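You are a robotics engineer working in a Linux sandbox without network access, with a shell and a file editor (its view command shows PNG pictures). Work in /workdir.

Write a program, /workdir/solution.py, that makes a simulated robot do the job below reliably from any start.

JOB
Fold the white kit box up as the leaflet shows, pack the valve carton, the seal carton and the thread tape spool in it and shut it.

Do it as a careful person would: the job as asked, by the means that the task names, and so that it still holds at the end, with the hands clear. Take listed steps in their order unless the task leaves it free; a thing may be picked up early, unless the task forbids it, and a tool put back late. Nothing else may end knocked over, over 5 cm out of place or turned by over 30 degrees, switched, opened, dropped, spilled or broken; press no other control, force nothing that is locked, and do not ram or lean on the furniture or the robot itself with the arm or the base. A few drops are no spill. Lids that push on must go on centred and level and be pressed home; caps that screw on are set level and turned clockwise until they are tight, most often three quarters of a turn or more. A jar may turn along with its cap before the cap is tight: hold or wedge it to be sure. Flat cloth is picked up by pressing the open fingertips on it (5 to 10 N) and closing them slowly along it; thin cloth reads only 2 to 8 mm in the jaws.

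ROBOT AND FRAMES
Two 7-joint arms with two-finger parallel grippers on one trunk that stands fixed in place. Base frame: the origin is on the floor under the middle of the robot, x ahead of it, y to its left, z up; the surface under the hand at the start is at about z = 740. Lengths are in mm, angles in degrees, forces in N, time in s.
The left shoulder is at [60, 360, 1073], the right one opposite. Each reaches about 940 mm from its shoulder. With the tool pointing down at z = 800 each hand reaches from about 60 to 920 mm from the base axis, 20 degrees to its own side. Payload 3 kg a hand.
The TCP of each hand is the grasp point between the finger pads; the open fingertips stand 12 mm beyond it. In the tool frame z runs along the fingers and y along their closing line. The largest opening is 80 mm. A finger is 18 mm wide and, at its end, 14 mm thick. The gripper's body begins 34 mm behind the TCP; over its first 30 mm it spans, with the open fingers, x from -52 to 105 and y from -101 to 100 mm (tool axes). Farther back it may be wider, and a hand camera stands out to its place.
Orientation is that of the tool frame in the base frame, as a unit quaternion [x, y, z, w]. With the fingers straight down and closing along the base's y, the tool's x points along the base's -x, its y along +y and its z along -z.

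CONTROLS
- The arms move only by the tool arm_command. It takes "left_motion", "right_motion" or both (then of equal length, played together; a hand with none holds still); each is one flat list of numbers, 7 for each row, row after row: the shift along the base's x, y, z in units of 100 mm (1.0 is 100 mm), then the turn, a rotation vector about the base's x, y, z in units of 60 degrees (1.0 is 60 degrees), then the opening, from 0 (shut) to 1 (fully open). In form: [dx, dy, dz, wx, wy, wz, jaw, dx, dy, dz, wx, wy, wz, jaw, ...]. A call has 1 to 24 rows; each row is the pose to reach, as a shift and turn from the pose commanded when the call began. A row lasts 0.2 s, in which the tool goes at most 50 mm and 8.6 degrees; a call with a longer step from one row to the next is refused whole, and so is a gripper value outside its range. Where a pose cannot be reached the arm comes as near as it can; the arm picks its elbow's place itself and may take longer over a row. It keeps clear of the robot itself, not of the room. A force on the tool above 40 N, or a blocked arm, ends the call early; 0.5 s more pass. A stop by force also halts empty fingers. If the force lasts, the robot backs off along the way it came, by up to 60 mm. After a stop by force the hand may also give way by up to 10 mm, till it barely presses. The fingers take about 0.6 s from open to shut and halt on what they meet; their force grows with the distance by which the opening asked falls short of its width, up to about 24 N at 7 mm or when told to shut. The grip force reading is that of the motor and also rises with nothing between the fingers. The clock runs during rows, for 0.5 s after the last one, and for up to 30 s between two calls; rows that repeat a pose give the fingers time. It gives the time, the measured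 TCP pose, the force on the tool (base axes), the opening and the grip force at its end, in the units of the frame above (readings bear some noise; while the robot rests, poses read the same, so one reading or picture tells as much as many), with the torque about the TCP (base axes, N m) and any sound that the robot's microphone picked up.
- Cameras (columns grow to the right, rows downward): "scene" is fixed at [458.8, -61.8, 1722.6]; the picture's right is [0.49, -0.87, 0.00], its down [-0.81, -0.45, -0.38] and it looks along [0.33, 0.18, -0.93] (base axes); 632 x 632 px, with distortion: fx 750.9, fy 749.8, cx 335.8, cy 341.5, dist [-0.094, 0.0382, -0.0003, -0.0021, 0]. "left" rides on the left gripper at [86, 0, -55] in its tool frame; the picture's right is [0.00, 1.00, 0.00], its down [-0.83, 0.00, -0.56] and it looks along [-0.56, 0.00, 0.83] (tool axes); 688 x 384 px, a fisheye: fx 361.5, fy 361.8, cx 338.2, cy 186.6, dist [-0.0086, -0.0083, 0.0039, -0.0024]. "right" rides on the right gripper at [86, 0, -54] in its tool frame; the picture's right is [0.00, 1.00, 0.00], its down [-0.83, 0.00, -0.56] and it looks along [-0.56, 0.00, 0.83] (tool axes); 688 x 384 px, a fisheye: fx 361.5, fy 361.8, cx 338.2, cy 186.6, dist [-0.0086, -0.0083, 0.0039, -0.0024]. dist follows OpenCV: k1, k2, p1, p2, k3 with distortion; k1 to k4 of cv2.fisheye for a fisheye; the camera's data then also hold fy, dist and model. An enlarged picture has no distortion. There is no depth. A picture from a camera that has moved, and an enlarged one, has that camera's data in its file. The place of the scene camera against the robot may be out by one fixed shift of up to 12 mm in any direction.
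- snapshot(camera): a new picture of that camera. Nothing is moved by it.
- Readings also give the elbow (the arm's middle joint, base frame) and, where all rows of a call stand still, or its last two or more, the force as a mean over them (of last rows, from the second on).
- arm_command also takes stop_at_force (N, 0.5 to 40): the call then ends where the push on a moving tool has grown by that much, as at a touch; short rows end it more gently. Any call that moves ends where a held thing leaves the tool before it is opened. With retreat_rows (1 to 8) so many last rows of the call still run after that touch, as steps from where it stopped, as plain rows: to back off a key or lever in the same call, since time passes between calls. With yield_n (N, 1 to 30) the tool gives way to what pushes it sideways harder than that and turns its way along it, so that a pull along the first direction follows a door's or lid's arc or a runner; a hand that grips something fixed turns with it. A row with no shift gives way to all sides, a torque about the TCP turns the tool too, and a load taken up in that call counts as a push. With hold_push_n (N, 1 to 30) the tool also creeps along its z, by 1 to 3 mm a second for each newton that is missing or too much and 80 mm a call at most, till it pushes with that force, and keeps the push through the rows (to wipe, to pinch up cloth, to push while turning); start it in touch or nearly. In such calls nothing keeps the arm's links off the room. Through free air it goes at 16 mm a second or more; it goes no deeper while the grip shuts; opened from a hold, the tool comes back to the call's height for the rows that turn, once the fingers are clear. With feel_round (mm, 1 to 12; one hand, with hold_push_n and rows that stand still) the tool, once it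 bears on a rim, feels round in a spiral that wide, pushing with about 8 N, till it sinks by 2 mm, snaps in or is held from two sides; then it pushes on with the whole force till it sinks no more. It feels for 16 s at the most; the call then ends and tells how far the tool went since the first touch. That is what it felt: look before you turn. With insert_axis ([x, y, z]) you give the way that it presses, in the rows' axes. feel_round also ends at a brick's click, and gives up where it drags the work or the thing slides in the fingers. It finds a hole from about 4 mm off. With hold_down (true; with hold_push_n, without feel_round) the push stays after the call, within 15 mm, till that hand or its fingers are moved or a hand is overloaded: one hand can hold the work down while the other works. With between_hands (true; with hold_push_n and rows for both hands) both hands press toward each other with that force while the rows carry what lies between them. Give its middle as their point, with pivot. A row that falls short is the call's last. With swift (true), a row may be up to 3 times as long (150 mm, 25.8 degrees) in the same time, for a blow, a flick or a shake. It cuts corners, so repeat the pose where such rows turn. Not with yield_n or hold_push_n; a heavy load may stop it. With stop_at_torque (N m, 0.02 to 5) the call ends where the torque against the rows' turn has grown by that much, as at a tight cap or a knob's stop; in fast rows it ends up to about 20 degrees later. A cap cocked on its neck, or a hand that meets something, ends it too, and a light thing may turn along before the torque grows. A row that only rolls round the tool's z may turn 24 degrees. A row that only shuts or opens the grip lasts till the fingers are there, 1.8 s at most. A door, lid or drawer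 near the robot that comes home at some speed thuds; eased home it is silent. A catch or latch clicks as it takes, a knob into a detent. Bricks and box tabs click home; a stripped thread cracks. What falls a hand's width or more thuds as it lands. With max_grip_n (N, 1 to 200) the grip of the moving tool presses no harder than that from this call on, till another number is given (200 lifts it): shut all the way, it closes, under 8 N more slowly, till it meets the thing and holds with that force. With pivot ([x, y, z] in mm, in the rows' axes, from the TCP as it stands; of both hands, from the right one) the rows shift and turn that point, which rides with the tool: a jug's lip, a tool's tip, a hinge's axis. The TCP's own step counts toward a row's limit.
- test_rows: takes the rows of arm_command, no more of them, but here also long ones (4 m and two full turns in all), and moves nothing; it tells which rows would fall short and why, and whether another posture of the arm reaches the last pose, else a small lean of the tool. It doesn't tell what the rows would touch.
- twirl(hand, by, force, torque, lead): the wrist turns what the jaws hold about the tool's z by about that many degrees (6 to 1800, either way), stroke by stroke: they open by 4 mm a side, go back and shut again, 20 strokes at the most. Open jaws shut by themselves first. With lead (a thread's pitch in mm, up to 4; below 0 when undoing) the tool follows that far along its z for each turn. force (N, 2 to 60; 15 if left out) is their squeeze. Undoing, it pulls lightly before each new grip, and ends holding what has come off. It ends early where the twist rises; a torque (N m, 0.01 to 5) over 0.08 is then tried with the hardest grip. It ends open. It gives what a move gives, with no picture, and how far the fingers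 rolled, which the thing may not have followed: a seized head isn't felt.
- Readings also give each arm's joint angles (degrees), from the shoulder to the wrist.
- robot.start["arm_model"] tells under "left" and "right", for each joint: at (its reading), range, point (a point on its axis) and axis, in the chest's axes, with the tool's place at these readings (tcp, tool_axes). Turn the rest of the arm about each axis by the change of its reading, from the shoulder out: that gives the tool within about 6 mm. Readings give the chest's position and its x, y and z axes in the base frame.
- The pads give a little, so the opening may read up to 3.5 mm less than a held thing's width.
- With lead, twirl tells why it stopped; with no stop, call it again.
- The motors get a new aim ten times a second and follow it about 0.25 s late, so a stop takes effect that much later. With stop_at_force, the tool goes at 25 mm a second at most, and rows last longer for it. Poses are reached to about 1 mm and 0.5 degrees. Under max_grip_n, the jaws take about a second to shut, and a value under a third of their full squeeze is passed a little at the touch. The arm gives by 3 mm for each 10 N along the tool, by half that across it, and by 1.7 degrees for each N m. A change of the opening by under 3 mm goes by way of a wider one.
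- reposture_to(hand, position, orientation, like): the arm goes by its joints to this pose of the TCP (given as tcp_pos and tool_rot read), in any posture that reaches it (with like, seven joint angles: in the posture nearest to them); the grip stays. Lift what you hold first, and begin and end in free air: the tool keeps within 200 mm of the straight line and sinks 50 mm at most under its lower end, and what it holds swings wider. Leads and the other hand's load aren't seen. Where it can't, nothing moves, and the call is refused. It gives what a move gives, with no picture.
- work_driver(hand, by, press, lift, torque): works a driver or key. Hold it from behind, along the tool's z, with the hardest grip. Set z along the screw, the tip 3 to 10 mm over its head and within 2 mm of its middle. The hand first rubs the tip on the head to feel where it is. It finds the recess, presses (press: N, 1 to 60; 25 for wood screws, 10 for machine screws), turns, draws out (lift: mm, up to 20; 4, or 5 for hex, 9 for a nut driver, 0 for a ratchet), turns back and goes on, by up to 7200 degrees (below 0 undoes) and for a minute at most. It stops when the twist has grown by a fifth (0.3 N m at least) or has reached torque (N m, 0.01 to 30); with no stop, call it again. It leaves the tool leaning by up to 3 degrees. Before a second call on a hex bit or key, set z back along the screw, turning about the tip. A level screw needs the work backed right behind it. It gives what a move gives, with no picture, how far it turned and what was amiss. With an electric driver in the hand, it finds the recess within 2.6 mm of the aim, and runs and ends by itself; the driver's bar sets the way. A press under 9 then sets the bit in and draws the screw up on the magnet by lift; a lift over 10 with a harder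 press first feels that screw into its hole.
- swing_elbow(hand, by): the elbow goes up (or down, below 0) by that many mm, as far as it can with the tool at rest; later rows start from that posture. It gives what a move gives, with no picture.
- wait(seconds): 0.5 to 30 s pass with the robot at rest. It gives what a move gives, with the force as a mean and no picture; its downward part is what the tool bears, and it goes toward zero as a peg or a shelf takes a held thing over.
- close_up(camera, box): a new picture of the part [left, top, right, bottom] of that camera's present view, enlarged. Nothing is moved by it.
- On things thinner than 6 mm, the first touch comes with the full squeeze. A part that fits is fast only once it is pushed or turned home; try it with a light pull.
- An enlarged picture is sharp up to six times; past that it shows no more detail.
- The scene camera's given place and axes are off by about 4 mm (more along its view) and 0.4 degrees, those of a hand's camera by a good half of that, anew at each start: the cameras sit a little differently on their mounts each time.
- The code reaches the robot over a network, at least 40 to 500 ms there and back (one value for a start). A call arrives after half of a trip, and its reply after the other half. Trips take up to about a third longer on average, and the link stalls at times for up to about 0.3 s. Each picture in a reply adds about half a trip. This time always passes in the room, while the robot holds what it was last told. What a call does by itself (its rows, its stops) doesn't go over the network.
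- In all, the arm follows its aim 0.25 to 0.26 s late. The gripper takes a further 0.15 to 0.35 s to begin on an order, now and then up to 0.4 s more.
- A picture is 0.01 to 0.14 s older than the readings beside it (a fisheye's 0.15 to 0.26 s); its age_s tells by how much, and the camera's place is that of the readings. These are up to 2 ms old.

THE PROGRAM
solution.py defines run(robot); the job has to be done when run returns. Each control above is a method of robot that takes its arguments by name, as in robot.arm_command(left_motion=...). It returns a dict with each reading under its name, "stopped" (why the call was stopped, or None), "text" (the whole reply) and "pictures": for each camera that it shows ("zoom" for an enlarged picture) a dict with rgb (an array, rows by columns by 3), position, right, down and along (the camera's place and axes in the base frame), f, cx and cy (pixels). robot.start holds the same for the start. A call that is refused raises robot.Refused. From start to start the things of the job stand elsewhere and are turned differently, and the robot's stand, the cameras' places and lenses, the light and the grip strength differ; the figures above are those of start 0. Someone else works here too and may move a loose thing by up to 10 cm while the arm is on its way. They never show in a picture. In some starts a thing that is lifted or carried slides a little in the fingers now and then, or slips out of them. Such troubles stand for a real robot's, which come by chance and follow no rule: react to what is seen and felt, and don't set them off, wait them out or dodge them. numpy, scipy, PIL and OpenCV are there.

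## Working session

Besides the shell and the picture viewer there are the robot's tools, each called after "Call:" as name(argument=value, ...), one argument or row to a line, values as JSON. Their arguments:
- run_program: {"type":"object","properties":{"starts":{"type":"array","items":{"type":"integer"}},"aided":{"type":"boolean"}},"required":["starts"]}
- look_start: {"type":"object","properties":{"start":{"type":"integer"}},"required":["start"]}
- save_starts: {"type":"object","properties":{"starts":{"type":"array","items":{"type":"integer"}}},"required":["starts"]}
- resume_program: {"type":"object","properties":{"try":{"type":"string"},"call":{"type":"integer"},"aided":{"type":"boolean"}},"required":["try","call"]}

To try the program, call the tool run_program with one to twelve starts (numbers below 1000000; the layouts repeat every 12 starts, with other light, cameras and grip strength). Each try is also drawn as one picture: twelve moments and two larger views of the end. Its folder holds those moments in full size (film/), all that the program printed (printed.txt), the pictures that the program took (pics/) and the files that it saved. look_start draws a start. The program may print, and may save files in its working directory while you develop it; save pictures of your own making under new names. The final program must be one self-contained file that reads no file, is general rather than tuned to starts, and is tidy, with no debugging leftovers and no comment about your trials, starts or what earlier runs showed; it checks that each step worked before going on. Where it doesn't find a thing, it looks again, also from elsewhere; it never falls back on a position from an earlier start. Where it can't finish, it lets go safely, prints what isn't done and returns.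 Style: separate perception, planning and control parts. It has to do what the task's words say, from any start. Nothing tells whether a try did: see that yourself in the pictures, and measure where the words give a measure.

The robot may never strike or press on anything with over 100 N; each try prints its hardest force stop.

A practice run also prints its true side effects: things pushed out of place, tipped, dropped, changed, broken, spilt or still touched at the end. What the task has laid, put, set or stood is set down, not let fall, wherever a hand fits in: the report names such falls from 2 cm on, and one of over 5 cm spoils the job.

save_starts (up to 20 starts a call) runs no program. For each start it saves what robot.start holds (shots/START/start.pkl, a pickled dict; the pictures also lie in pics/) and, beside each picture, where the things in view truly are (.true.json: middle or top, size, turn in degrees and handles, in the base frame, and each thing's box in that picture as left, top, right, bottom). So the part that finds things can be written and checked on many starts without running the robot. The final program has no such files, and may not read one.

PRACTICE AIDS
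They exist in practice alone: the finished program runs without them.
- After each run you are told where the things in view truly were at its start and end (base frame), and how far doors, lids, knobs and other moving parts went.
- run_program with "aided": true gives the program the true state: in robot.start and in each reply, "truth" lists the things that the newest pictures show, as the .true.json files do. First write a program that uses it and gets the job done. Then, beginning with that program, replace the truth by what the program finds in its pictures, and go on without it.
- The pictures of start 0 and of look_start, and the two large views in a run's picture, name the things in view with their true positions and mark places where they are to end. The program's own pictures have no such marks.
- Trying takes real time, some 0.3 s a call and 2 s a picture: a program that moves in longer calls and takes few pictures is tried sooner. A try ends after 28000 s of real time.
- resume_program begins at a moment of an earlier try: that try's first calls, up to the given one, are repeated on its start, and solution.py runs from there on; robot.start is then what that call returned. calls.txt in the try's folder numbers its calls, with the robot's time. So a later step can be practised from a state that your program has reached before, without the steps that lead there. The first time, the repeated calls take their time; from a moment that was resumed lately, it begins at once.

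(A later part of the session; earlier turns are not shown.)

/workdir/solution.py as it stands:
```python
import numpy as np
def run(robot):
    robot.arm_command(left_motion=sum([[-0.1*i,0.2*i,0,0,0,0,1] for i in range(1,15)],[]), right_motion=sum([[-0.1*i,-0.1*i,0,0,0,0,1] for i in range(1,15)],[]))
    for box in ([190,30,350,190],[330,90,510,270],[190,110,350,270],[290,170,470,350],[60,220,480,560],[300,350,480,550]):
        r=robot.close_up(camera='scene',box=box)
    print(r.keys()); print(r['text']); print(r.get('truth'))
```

```bash
cd /workdir && ls -R runs/002_start0; cat runs/002_start0/calls.txt; cat runs/002_start0/pics/*zoom.json | head -c 1500; python3 -c "
from PIL import Image
import glob
f=sorted(glob.glob('runs/002_start0/pics/*zoom*.png'))
ims=[Image.open(x) for x in f]; print([i.size for i in ims])
W=Image.new('RGB',(1800,1800))
for j in range(4):
    im=ims[j].resize((900,900),Image.LANCZOS); W.paste(im,((j%2)*900,(j//2)*900))
W.save('tmp/leaf.png')
"
```

```text
runs/002_start0:
calls.txt
film
film.png
pics
printed.txt
solution.py

runs/002_start0/film:
00_0s.png
01_0s.png
02_0s.png
03_0s.png
04_0s.png
05_0s.png
06_5s.png
07_5s.png
08_5s.png
09_5s.png
10_5s.png
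11_5s.png

runs/002_start0/pics:
000_left.json
000_left.png
000_right.json
000_right.png
000_scene.json
000_scene.png
002_zoom.json
002_zoom.png
003_zoom.json
003_zoom.png
004_zoom.json
004_zoom.png
005_zoom.json
005_zoom.png
006_zoom.json
006_zoom.png
007_zoom.json
007_zoom.png
1 3.4 s arm_command
2 3.6 s close_up
3 3.8 s close_up
4 4.0 s close_up
5 4.3 s close_up
6 4.5 s close_up
7 4.7 s close_up
{"position": [458.8, -61.8, 1722.6], "right": [0.4867, -0.8735, 0.0], "down": [-0.808, -0.4502, -0.38], "along": [0.3319, 0.185, -0.925], "f": 2872.4, "cx": 571.0, "cy": 1214.4, "age_s": 0.101}{"position": [458.8, -61.8, 1722.6], "right": [0.4867, -0.8735, 0.0], "down": [-0.808, -0.4502, -0.38], "along": [0.3319, 0.185, -0.925], "f": 2576.3, "cx": 21.8, "cy": 877.8, "age_s": 0.065}{"position": [458.8, -61.8, 1722.6], "right": [0.4867, -0.8735, 0.0], "down": [-0.808, -0.4502, -0.38], "along": [0.3319, 0.185, -0.925], "f": 2916.5, "cx": 573.7, "cy": 910.3, "age_s": 0.096}{"position": [458.8, -61.8, 1722.6], "right": [0.4867, -0.8735, 0.0], "down": [-0.808, -0.4502, -0.38], "along": [0.3319, 0.185, -0.925], "f": 2611.6, "cx": 160.2, "cy": 602.1, "age_s": 0.059}{"position": [458.8, -61.8, 1722.6], "right": [0.4867, -0.8735, 0.0], "down": [-0.808, -0.4502, -0.38], "along": [0.3319, 0.185, -0.925], "f": 1112.3, "cx": 415.4, "cy": 242.1, "age_s": 0.06}{"position": [458.8, -61.8, 1722.6], "right": [0.4867, -0.8735, 0.0], "down": [-0.808, -0.4502, -0.38], "along": [0.3319, 0.185, -0.925], "f": 2340.6, "cx": 144.3, "cy": -26.5, "age_s": 0.07}[(632, 632), (632, 632), (632, 632), (632, 632), (632, 632), (632, 632)]
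```

View /workdir/tmp/leaf.png

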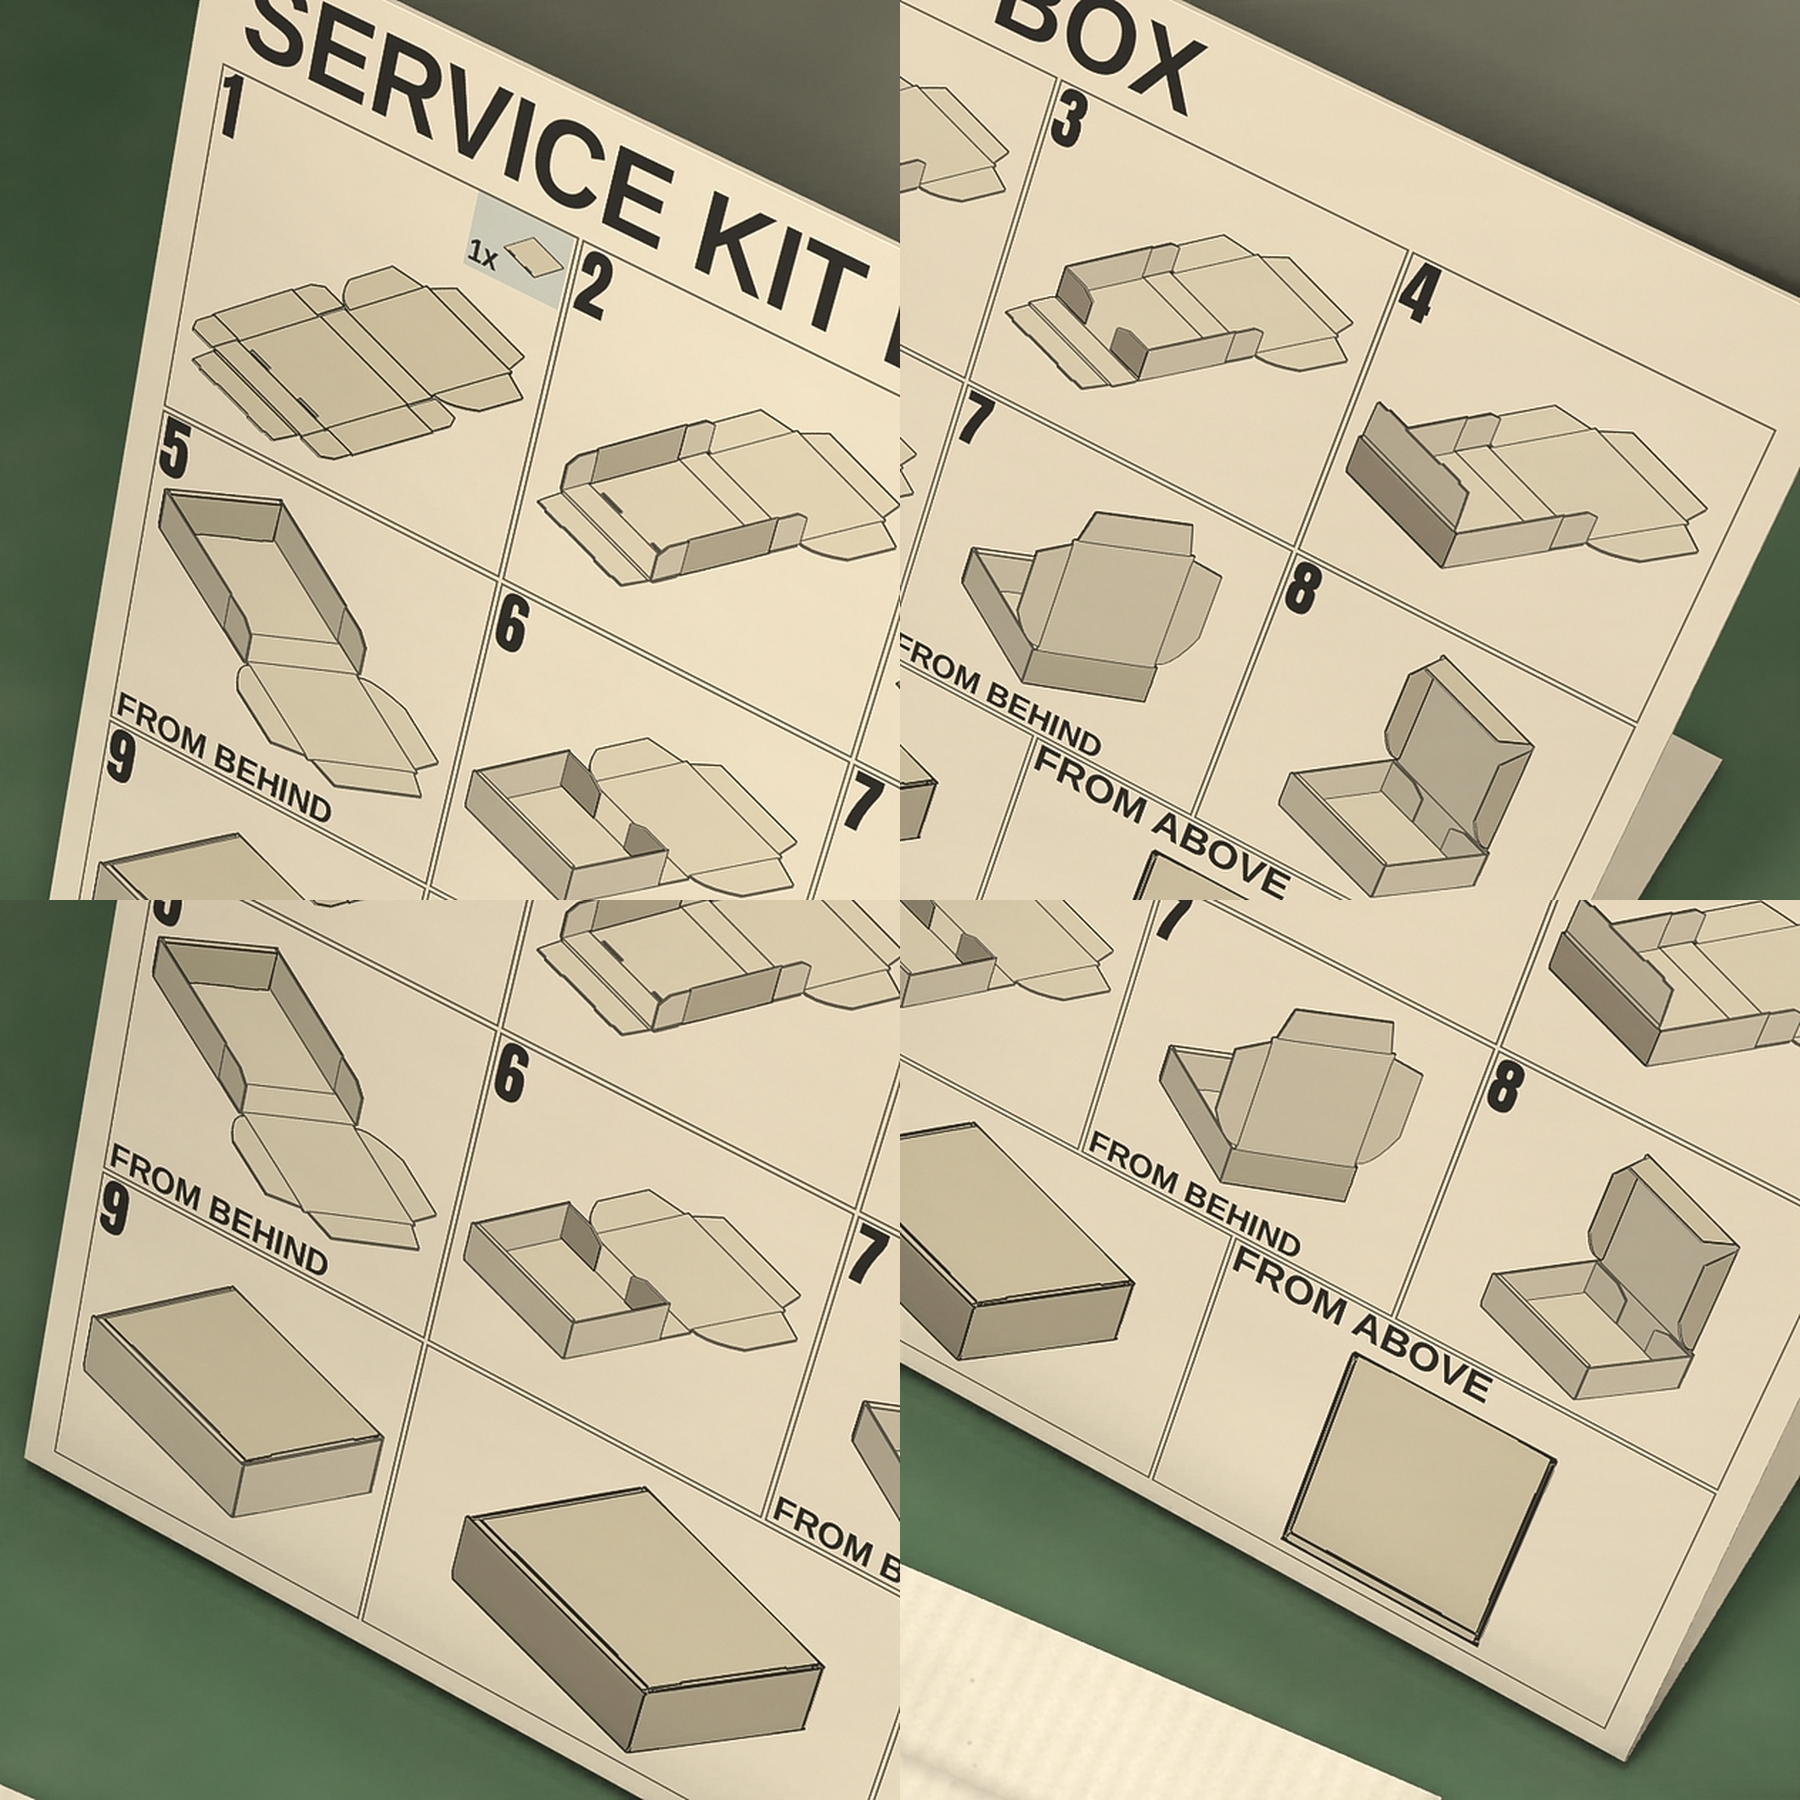

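```bash
cd /workdir && mkdir -p dev && cat > dev/util.py <<'E'
import json, numpy as np, cv2
from PIL import Image
def load(path):
    p=json.load(open(path.replace('.png','.json'))); p['rgb']=np.array(Image.open(path).convert('RGB')); return p
def project(p,P):
    P=np.asarray(P,float); d=P-np.asarray(p['position'])
    x=d@np.asarray(p['right']); y=d@np.asarray(p['down']); z=d@np.asarray(p['along'])
    m=p.get('model'); fy=p.get('fy',p['f'])
    if m=='fisheye':
        r=np.hypot(x,y)+1e-9; th=np.arctan2(r,z); k=p['dist']; t2=th*th
        td=th*(1+k[0]*t2+k[1]*t2**2+k[2]*t2**3+k[3]*t2**4); a=x/r*td; b=y/r*td
    else:
        a=x/z; b=y/z
        if m=='radial':
            k1,k2,p1,p2,k3=p['dist']; r2=a*a+b*b; s=1+k1*r2+k2*r2**2+k3*r2**3
            a,b=a*s+2*p1*a*b+p2*(r2+2*a*a), b*s+p1*(r2+2*b*b)+2*p2*a*b
    return np.stack([p['f']*a+p['cx'],fy*b+p['cy']],-1)
def rect(p,c,yaw,xr,yr,s,z=743):
    a=np.radians(yaw)
    ys=np.arange(yr[1],yr[0],-1/s); xs=np.arange(xr[1],xr[0],-1/s)
    Y,X=np.meshgrid(ys,xs)
    P=np.stack([c[0]+X*np.cos(a)-Y*np.sin(a),c[1]+X*np.sin(a)+Y*np.cos(a),np.full_like(X,z)],-1)
    uv=project(p,P).astype(np.float32)
    return cv2.remap(p['rgb'],uv[...,0],uv[...,1],cv2.INTER_CUBIC)
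E
cd dev && python3 -c "
from util import *
p=load('../shots/7/pics/000_scene.png')
p=load('../runs/002_start0/pics/006_zoom.png')
s=3
im=rect(p,(703,132),4,(-170,170),(-240,400),s)
for y in range(-200,401,50): 
    u=int((400-y)*s); cv2.line(im,(u,0),(u,15),(255,0,0),1); cv2.putText(im,str(y),(u,30),0,0.5,(255,0,0))
for x in range(-150,151,50): 
    v=int((170-x)*s); cv2.line(im,(0,v),(15,v),(255,0,0),1); cv2.putText(im,str(x),(15,v),0,0.5,(255,0,0))
Image.fromarray(im).save('../tmp/rect.png')
"; python3 - <<'E'
import importlib
for m in ['mujoco','matplotlib','torch','sklearn','skimage','trimesh','numba','shapely']:
    try: print(m, importlib.import_module(m).__version__)
    except Exception as e: print(m,'no',e)
E
which gcc g++
```

```text
mujoco 3.10.0
matplotlib no No module named 'matplotlib'
torch no No module named 'torch'
sklearn no No module named 'sklearn'
skimage no No module named 'skimage'
trimesh no No module named 'trimesh'
numba no No module named 'numba'
shapely no No module named 'shapely'which: no gcc in (/usr/local/sbin:/usr/local/bin:/usr/sbin:/usr/bin:/sbin:/bin)
which: no g++ in (/usr/local/sbin:/usr/local/bin:/usr/sbin:/usr/bin:/sbin:/bin)
```

View /workdir/tmp/rect.png

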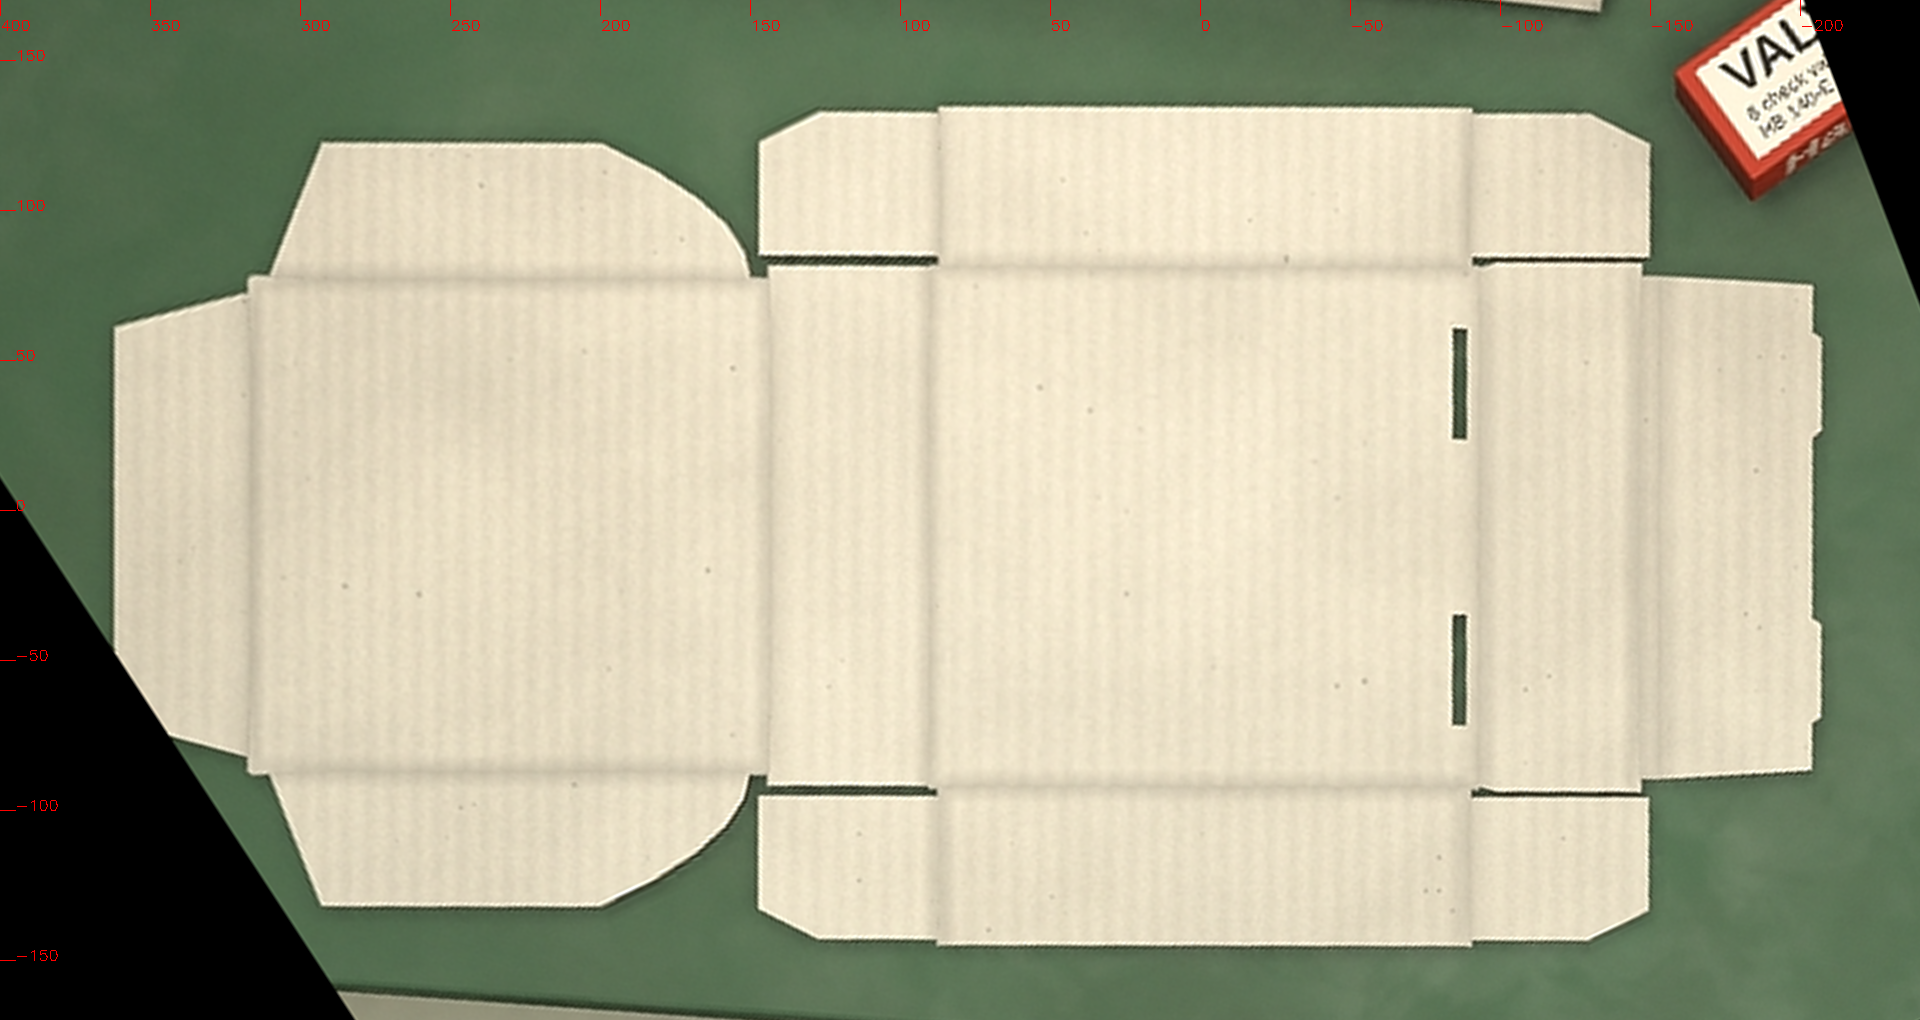

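```bash
cd /workdir && cat > dev/lib.py <<'E'
import json
import numpy as np
from scipy.spatial.transform import Rotation as Rot, Slerp
np.set_printoptions(precision=1, suppress=True, linewidth=200)
HANDS=('left','right')
def unit(v):
    v=np.asarray(v,float); return v/np.linalg.norm(v)
def rot(axis,deg):
    return Rot.from_rotvec(unit(axis)*np.radians(deg)).as_matrix()
X,Y,Z=np.eye(3)
DOWN=np.diag([-1.,1,-1])
def frame(z,x):
    z=unit(z); x=np.asarray(x,float); x=unit(x-z*(x@z)); return np.column_stack([x,np.cross(z,x),z])
class Pose:
    def __init__(s,p,R,gap): s.p=np.asarray(p,float); s.R=np.asarray(R,float); s.gap=float(gap)
    def moved(s,d=(0,0,0),gap=None): return Pose(s.p+np.asarray(d,float),s.R,s.gap if gap is None else gap)
def between(a,b,t):
    w=Rot.from_matrix(b.R@a.R.T).as_rotvec()
    return Pose(a.p+(b.p-a.p)*t,Rot.from_rotvec(w*t).as_matrix()@a.R,a.gap+(b.gap-a.gap)*t)
def turn_of(a,b): return np.degrees(Rot.from_matrix(b.R@a.R.T).magnitude())
class Arms:
    def __init__(s,robot):
        s.robot=robot; s.last=robot.start
        if 'left_tcp_pos' not in s.last: s.last=robot.wait(seconds=0.5)
        s.cmd={h:s.measured(h) for h in HANDS}
    def measured(s,h):
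        r=s.last; return Pose(r[h+'_tcp_pos'],Rot.from_quat(r[h+'_tool_rot']).as_matrix(),np.clip(r[h+'_finger_gap'],0,80))
    def force(s,h): return np.array(s.last[h+'_ft_force'])
    def move(s,left=None,right=None,step=40,turn=8,**kw):
        paths={h:(p if isinstance(p,list) else [p]) for h,p in zip(HANDS,(left,right)) if p is not None}
        n=max(map(len,paths.values()))
        for h in paths: paths[h]=[s.cmd[h]]+paths[h]+[paths[h][-1]]*(n-len(paths[h]))
        rows={h:[] for h in paths}
        for i in range(n):
            k=max(int(np.ceil(max(np.linalg.norm(p[i+1].p-p[i].p)/step,turn_of(p[i],p[i+1])/turn,1e-6))) for p in paths.values())
            for h,p in paths.items(): rows[h]+=[between(p[i],p[i+1],(j+1)/k) for j in range(k)]
        total=len(next(iter(rows.values())))
        for a in range(0,total,24):
            args={}
            for h in rows:
                c=s.cmd[h]; flat=[]
                for q in rows[h][a:a+24]:
                    flat+=list((q.p-c.p)/100)+list(np.degrees(Rot.from_matrix(q.R@c.R.T).as_rotvec())/60)+[np.clip(q.gap/80,0,1)]
                args[h+'_motion']=[float(v) for v in flat]
            s.last=s.robot.arm_command(**args,**kw)
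            for h in rows: s.cmd[h]=rows[h][a:a+24][-1]
            if s.last['stopped']:
                print('STOP',s.last['stopped'])
                for h in rows:
                    m=s.measured(h); s.cmd[h]=Pose(m.p,m.R,s.cmd[h].gap)
                return False
        return True
SHORT={'left side':'LS','right side':'RS','left front ear':'LFE','right front ear':'RFE','left back ear':'LBE','right back ear':'RBE','front wall':'FW','wall top':'WT','inner wall':'IW','back wall':'BW','lid':'LID','left lid wing':'LW','right lid wing':'RW','lid flap':'FL'}
def truth(r):
    return {t['name']:t for t in r.get('truth') or []}
def tline(r):
    T=truth(r); b=T.get('white kit box')
    return (f"box {b['centre']} yaw {b['yaw']} tilt {b['tilt']} " if b else '')+' '.join(f"{v}={T['white kit box '+k]['now']:.0f}" for k,v in SHORT.items() if 'white kit box '+k in T)
def project(p,P):
    P=np.asarray(P,float); d=P-np.asarray(p['position'])
    x=d@np.asarray(p['right']); y=d@np.asarray(p['down']); z=d@np.asarray(p['along'])
    m=p.get('model'); fy=p.get('fy',p['f'])
    if m=='fisheye':
        r=np.hypot(x,y)+1e-9; th=np.arctan2(r,z); k=p['dist']; t2=th*th
        td=th*(1+k[0]*t2+k[1]*t2**2+k[2]*t2**3+k[3]*t2**4); a=x/r*td; b=y/r*td
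    else:
        a=x/z; b=y/z
        if m=='radial':
            k1,k2,p1,p2,k3=p['dist']; r2=a*a+b*b; s=1+k1*r2+k2*r2**2+k3*r2**3
            a,b=a*s+2*p1*a*b+p2*(r2+2*a*a), b*s+p1*(r2+2*b*b)+2*p2*a*b
    return np.stack([p['f']*a+p['cx'],fy*b+p['cy']],-1)
def zoom(robot,cam,P,r):
    u=project(cam,P); h=r*cam['f']/((np.asarray(P)-cam['position'])@cam['along'])
    u=np.clip(u,h,632-h)
    return robot.close_up(camera='scene',box=[int(u[0]-h),int(u[1]-h),int(u[0]+h),int(u[1]+h)])
E
cat > dev/e1.py <<'E'
def run(robot):
    A=Arms(robot); cam=robot.start['pictures']['scene']
    A.move(left=Pose([450,520,1100],DOWN,80))
    print(A.last.keys()); print(tline(A.last))
    P=np.array([600,60,1100.])
    al=unit(P-cam['position'])
    zt=unit(np.cross(al,X))*-1
    if zt[1]<0: zt=-zt
    for xt,gap in ((np.cross(zt,al),80),(al,80),(al,0),(-al,40)):
        R=frame(zt,xt)
        r=robot.reposture_to(hand='right',position=list(P),orientation=list(Rot.from_matrix(R).as_quat())); A.last=r; A.cmd['right']=A.measured('right')
        A.move(right=[Pose(P,R,gap)]*5)
        m=A.measured('right'); print(json.dumps([m.p.tolist(),m.R.tolist(),m.gap]),A.last['right_joint angles'])
        zoom(robot,cam,P-zt*70,140)
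        zoom(robot,cam,P-zt*15,62)
E
cat dev/lib.py dev/e1.py > solution.py
```

```text
(no output)
```

Call:
run_program(
  starts=[0],
  aided=true,
)

```text
start 0: the program ran to its end; ended at 24 s after 17 calls; force stops 0; side effects: none; picture: runs/003_start0/film.png
truly, at the start (base frame, mm): white kit box middle [703.0, 132.0, 741.0], turned 4.0 degrees; valve carton middle [878.0, -72.0, 750.0], turned -50.0 degrees; white kit box inside top [703.0, 134.0, 743.0], turned 4.0 degrees; seal carton middle [789.0, -182.0, 750.0], turned -87.0 degrees; thread tape spool middle [663.0, -193.0, 749.0], turned -80.0 degrees; white kit box left back ear middle [582.0, 242.0, 741.0], turned to 0.0 degrees (shut 90.0, open 0.0); white kit box back wall middle [694.0, 250.0, 741.0], turned to 0.0 degrees (shut 90.0, open 0.0); white kit box left lid wing middle [584.0, 359.0, 741.0], turned to 0.0 degrees (shut 90.0, open 0.0); white kit box lid middle [687.0, 363.0, 741.0], turned to -0.0 degrees (shut 90.0, open 0.0); white kit box left side middle [590.0, 124.0, 741.0], turned to -0.0 degrees (shut 90.0, open 0.0); white kit box left front ear middle [598.0, 7.0, 741.0], turned to -0.0 degrees (shut 90.0, open 0.0); white kit box right back ear middle [807.0, 257.0, 741.0], turned to 0.0 degrees (shut 90.0, open 0.0); white kit box inner wall middle [715.0, -45.0, 741.0], turned to 0.0 degrees (shut 90.0, open 0.0); white kit box right lid wing middle [789.0, 373.0, 741.0], turned to 0.0 degrees (shut 90.0, open 0.0); white kit box wall top middle [713.0, -16.0, 741.0], turned to 0.0 degrees (shut 90.0, open 0.0); white kit box lid flap middle [679.0, 471.0, 741.0], turned to -0.0 degrees (shut 90.0, open 0.0)
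truly, at the end (base frame, mm): white kit box middle [703.0, 132.0, 741.0], turned 4.0 degrees; valve carton middle [878.0, -72.0, 750.0], turned -50.0 degrees; white kit box inside top [703.0, 134.0, 743.0], turned 4.0 degrees; seal carton middle [789.0, -182.0, 750.0], turned -87.0 degrees; thread tape spool middle [663.0, -193.0, 749.0], turned -80.0 degrees; white kit box left front ear middle [598.0, 7.0, 741.0], turned to -0.0 degrees (shut 90.0, open 0.0); white kit box left side middle [590.0, 124.0, 741.0], turned to -0.0 degrees (shut 90.0, open 0.0); white kit box front wall middle [711.0, 14.0, 741.0], turned to -0.0 degrees (shut 90.0, open 0.0); white kit box wall top middle [713.0, -16.0, 741.0], turned to 0.0 degrees (shut 90.0, open 0.0); white kit box inner wall middle [715.0, -45.0, 741.0], turned to 0.0 degrees (shut 90.0, open 0.0); white kit box left back ear middle [582.0, 242.0, 741.0], turned to 0.0 degrees (shut 90.0, open 0.0); white kit box left lid wing middle [584.0, 359.0, 741.0], turned to 0.0 degrees (shut 90.0, open 0.0); white kit box back wall middle [694.0, 250.0, 741.0], turned to 0.0 degrees (shut 90.0, open 0.0); white kit box right front ear middle [823.0, 23.0, 741.0], turned to -0.0 degrees (shut 90.0, open 0.0); white kit box right side middle [816.0, 140.0, 741.0], turned to -0.0 degrees (shut 90.0, open 0.0); white kit box lid flap middle [679.0, 471.0, 741.0], turned to -0.0 degrees (shut 90.0, open 0.0)
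truly, parts that move: white kit box left back ear turns from 90 (shut) to 0 (open) degrees: 0 at the start, 0 to 0 on the way, 0 at the end; white kit box back wall turns from 90 (shut) to 0 (open) degrees: 0 at the start, 0 to 0 on the way, 0 at the end; white kit box left lid wing turns from 90 (shut) to 0 (open) degrees: 0 at the start, 0 to 0 on the way, 0 at the end; white kit box lid turns from 90 (shut) to 0 (open) degrees: -0 at the start, -0 to -0 on the way, -0 at the end; white kit box left side turns from 90 (shut) to 0 (open) degrees: -0 at the start, -0 to -0 on the way, -0 at the end; white kit box left front ear turns from 90 (shut) to 0 (open) degrees: -0 at the start, -0 to -0 on the way, -0 at the end; white kit box right back ear turns from 90 (shut) to 0 (open) degrees: 0 at the start, 0 to 0 on the way, 0 at the end; white kit box inner wall turns from 90 (shut) to 0 (open) degrees: 0 at the start, 0 to 0 on the way, 0 at the end
dict_keys(['stopped', 'text', 't', 'left_tcp_pos', 'left_tool_rot', 'left_ft_force', 'left_ft_torque', 'left_finger_gap', 'left_grasp_force', 'left_joint angles', 'left_elbow', 'right_tcp_pos', 'right_tool_rot', 'right_ft_force', 'right_ft_torque', 'right_finger_gap', 'right_grasp_force', 'right_joint angles', 'right_elbow', "left joints allow a turn about the tool's z of", 'chest position', 'chest axes', 'truth', 'pictures'])
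box [703.0, 132.0, 741.0] yaw 4.0 tilt 0 LS=-0 LFE=-0 FW=-0 WT=0 IW=0 LW=0 FL=-0
[[599.8, 59.9, 1100.8], [[-0.9772460478556928, -0.21209291163795252, 0.002599766021058117], [0.042196202341789224, -0.18238358547730701, 0.9823215910568047], [-0.2078692917637412, 0.9600795928366445, 0.18718315351618345]], 80.0] [0.1, 23.4, 25.7, 112.7, 108.2, 74.5, -63.2]
[[600.2, 59.7, 1100.2], [[0.21861266557590378, -0.9758116505067851, -0.0003538149547786529], [0.18857537507883376, 0.04189109095942817, 0.9811648507830405], [-0.9574172707673887, -0.21456178418687022, 0.19317197105913603]], 80.0] [-22.6, 32.8, 53.0, 111.9, 98.8, 63.2, -156.1]
[[600.1, 60.0, 1100.2], [[0.21783794815973867, -0.9759847608680863, 0.0006122865501054231], [0.18955671254146939, 0.04292408847340551, 0.980931075743448], [-0.9574000632295916, -0.21356794980050653, 0.1943549581204003]], 0.1] [-22.6, 32.8, 53.0, 111.9, 98.9, 63.2, -156.1]
[[600.0, 60.1, 1099.8], [[-0.21186787968199317, 0.9772969428735347, 0.001639209900827776], [-0.18567850296157246, -0.041899804294330156, 0.9817168124963764], [0.9594975221943021, 0.2076898934713467, 0.1903402559966096]], 39.9] [-26.2, 35.7, 57.9, 111.9, 96.5, 59.9, 23.8]
```

```bash
cd /workdir/dev && cat > g.py <<'E'
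from util import *
import glob
D='../runs/003_start0/'
L=[l for l in open(D+'printed.txt') if l.startswith('[[')]
poses=[json.loads(l[:l.rindex(' [')]) for l in L]
f=sorted(glob.glob(D+'pics/*zoom.png'))
out=[]
for i,fn in enumerate(f):
    p=load(fn); P,R,g=poses[i//2]; P=np.array(P); R=np.array(R)
    half,zc=(135,-70) if i%2==0 else (54,-15)
    s=600/(2*half)
    a=np.arange(600)/s-half; z=zc+np.arange(600)/s-half
    Aa,Zz=np.meshgrid(a,z)
    ax=R[:,0] if i<2 else R[:,1]
    W=P+Aa[...,None]*ax+Zz[...,None]*R[:,2]
    uv=project(p,W).astype(np.float32); im=cv2.remap(p['rgb'],uv[...,0],uv[...,1],cv2.INTER_CUBIC)
    st=20 if i%2==0 else 10
    ov=im.copy()
    for t in range(-300,300,st):
        u=int((t+half)*s); cv2.line(ov,(u,0),(u,600),(255,0,0),1); cv2.putText(im,str(t),(u-10,12),0,0.38,(255,255,0))
        v=int((t-zc+half)*s); cv2.line(ov,(0,v),(600,v),(255,0,0),1); cv2.putText(im,str(t),(0,v),0,0.38,(255,255,0))
    out.append(cv2.addWeighted(im,0.75,ov,0.25,0))
Image.fromarray(np.vstack([np.hstack([out[0],out[2],out[6]]),np.hstack([out[1],out[3],out[5]])])).save('../tmp/grip.png')
E
python3 g.py
```

```text
(no output)
```

View /workdir/tmp/grip.png

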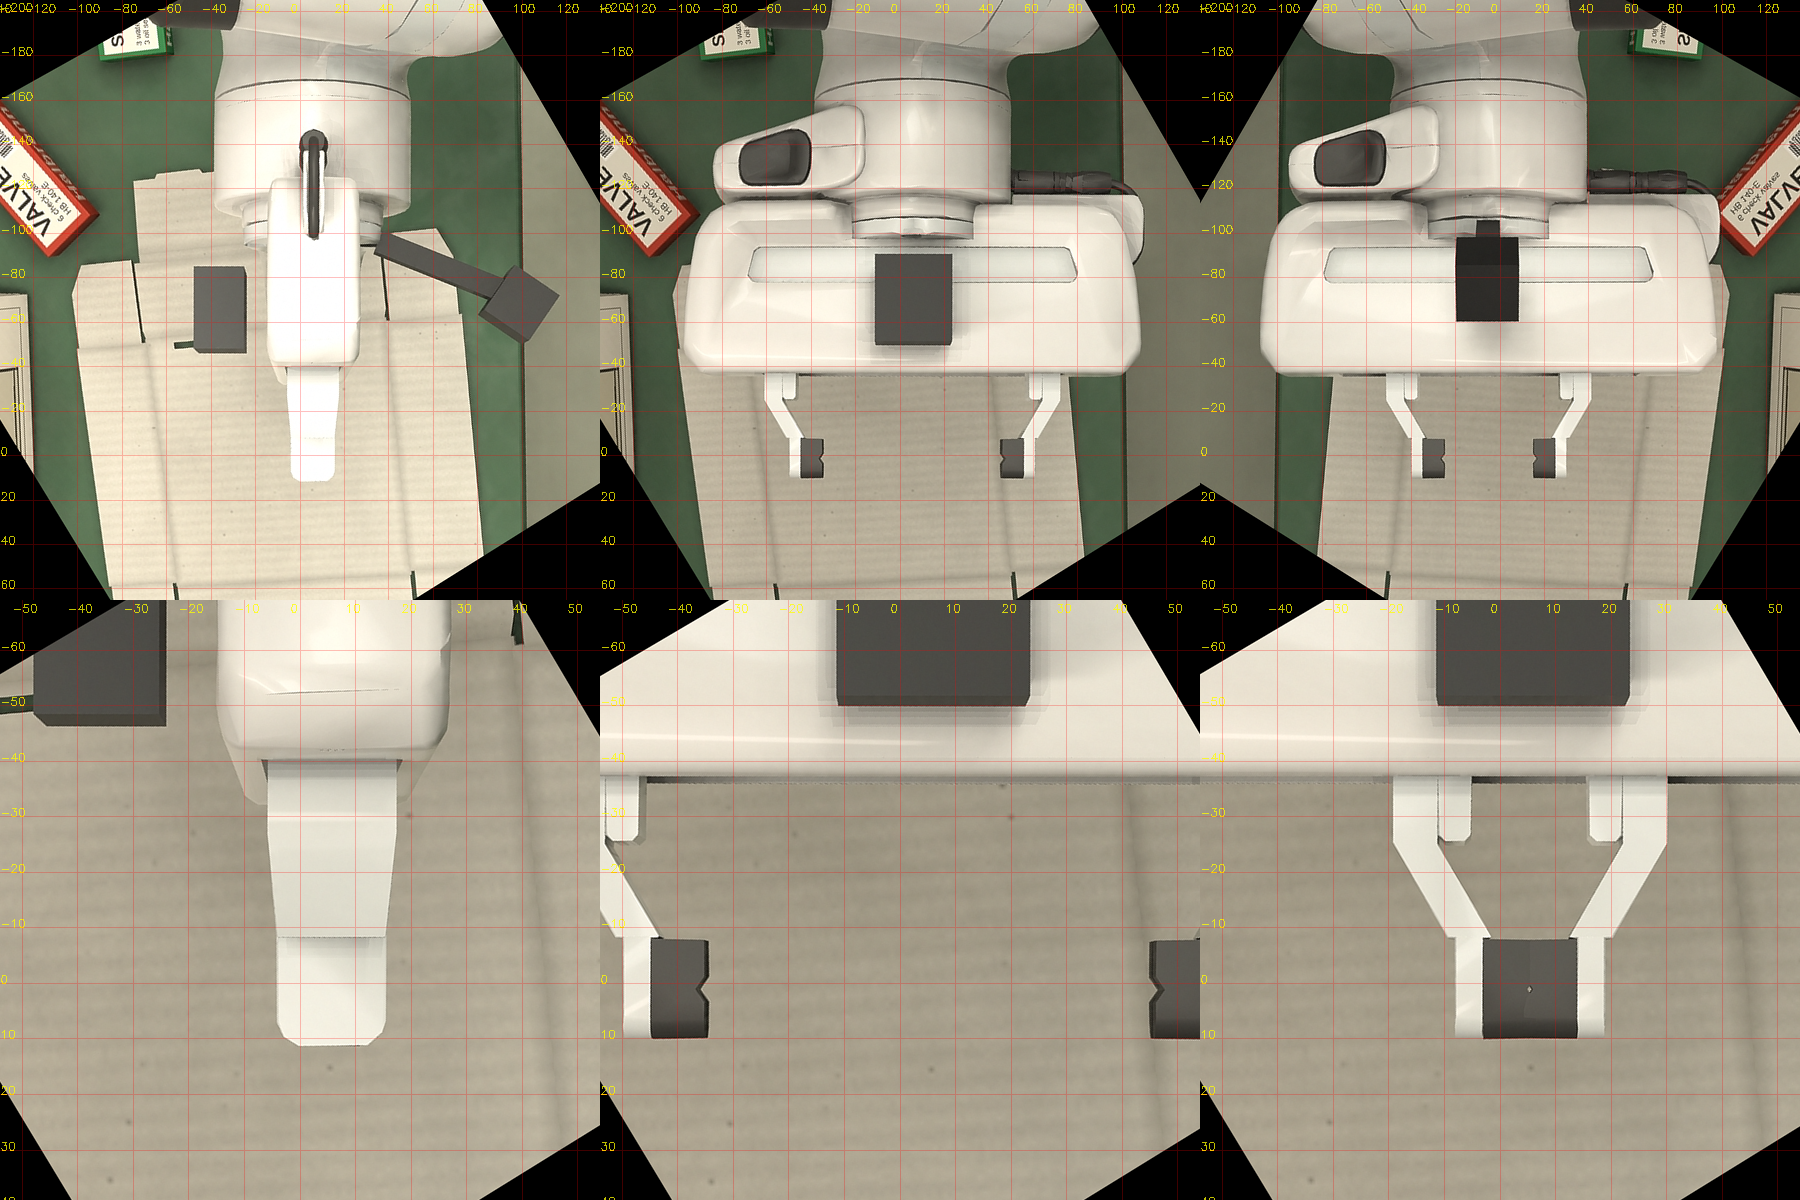

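```bash
cd /workdir && cat >> dev/lib.py <<'E'
class Box:
    def __init__(s,c,yaw): s.c=np.array([c[0],c[1],740.]); s.R=rot(Z,yaw); s.yaw=yaw
    def pt(s,p): return s.c+s.R@np.asarray(p,float)
    def pose(s,p,R,gap,at=(0,0,12)):
        Rw=s.R@R; return Pose(s.pt(p)-Rw@np.asarray(at,float),Rw,gap)
    def loc(s,P): return s.R.T@(np.asarray(P)-s.c)
PIV={'left side':(-86.5,0),'right side':(86.5,0),'front wall':(0,-91.5),'back wall':(0,91.5)}
FLAT={'left front ear':(-113.5,-88.7),'right front ear':(113.5,-88.7),'left back ear':(-113.5,88.3),'right back ear':(113.5,88.3),'wall top':(0,-144.7),'inner wall':(0,-152),'lid':(0,144.2),'left lid wing':(-82,230.6),'right lid wing':(82,230.6),'lid flap':(0,318)}
def true_box(r,flat=False):
    T=truth(r); b=T['white kit box']; a=[(0,0)]; w=[b['centre'][:2]]
    for k,v in ({**PIV,**FLAT} if flat else PIV).items():
        if 'white kit box '+k in T: a.append(v); w.append(T['white kit box '+k]['pivot'][:2])
    a=np.array(a,float); w=np.array(w,float)
    if len(a)<4: return Box(b['centre'],b['yaw'])
    a0=a-a.mean(0); w0=w-w.mean(0)
    yaw=np.degrees(np.arctan2((a0[:,0]*w0[:,1]-a0[:,1]*w0[:,0]).sum(),(a0*w0).sum()))
    return Box(w.mean(0)-rot(Z,yaw)[:2,:2]@a.mean(0),yaw)
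def log(A,B,tag):
    s=f"{tag:10s} t={A.last['t']:.0f}"
    for h in HANDS:
        m=A.measured(h); s+=f" |{h[0]} F{B.R.T@A.force(h)} e{B.R.T@(m.p-A.cmd[h].p)} g{m.gap:.0f}"
    print(s,'|',tline(A.last))
E
cat > dev/e2.py <<'E'
def run(robot):
    A=Arms(robot); cam=robot.start['pictures']['scene']; B=true_box(robot.start,True); print(B.c,B.yaw)
    RR=rot(X,25)@rot(Z,90)@DOWN
    RL=rot(Y,-4)@rot(Z,-90)@DOWN   # tool y = +X
    at=(0,-40,12)
    A.move(left=B.pose([-146,65,60],RL,80,at),right=B.pose([0,-65,60],RR,0))
    log(A,B,'above')
    A.move(right=B.pose([0,-65,14],RR,0))
    A.move(right=B.pose([0,-65,-3],RR,0),step=1.5,stop_at_force=15); log(A,B,'hold'); print(A.last['text'])
    A.move(left=B.pose([-146,65,8],RL,80,at))
    for z in (3,2,1,0,-1,-2):
        A.move(left=B.pose([-146,65,z],RL,80,at)); log(A,B,f'z{z}')
        if A.force('left')[2]>1.5: break
    z+=0.7
    for x in (-142,-141,-140,-139,-138,-137):
        A.move(left=B.pose([x,65,z],RL,80,at)); log(A,B,f'x{x}')
        if (B.R.T@A.force('left'))[0]<-6: break
    r=-86.5-x
    for a in (3,6,10,15,20,30,45,60,75,90):
        c,s=np.cos(np.radians(a)),np.sin(np.radians(a))
        A.move(left=B.pose([-86.5-r*c-1.5*s,65,z+r*s-min(a/6,10)*(a>15)],RL,80,at),step=5); log(A,B,f'a{a}')
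    zoom(robot,cam,B.pt([0,0,0]),200)
    for a in (90,105,120,135):
        c,s=np.cos(np.radians(a)),np.sin(np.radians(a))
        A.move(left=B.pose([-86.5-45*c-1.5*s,65,45*s],RL,80,at),step=8); log(A,B,f'a{a}')
        A.move(left=[B.pose([-88,65,45],RL,80,at),B.pose([-145,65,45],RL,80,at)],step=8); log(A,B,'rel')
        A.last=robot.wait(seconds=5); log(A,B,'rel+5')
E
cat dev/lib.py dev/e2.py > solution.py
```

```text
(no output)
```

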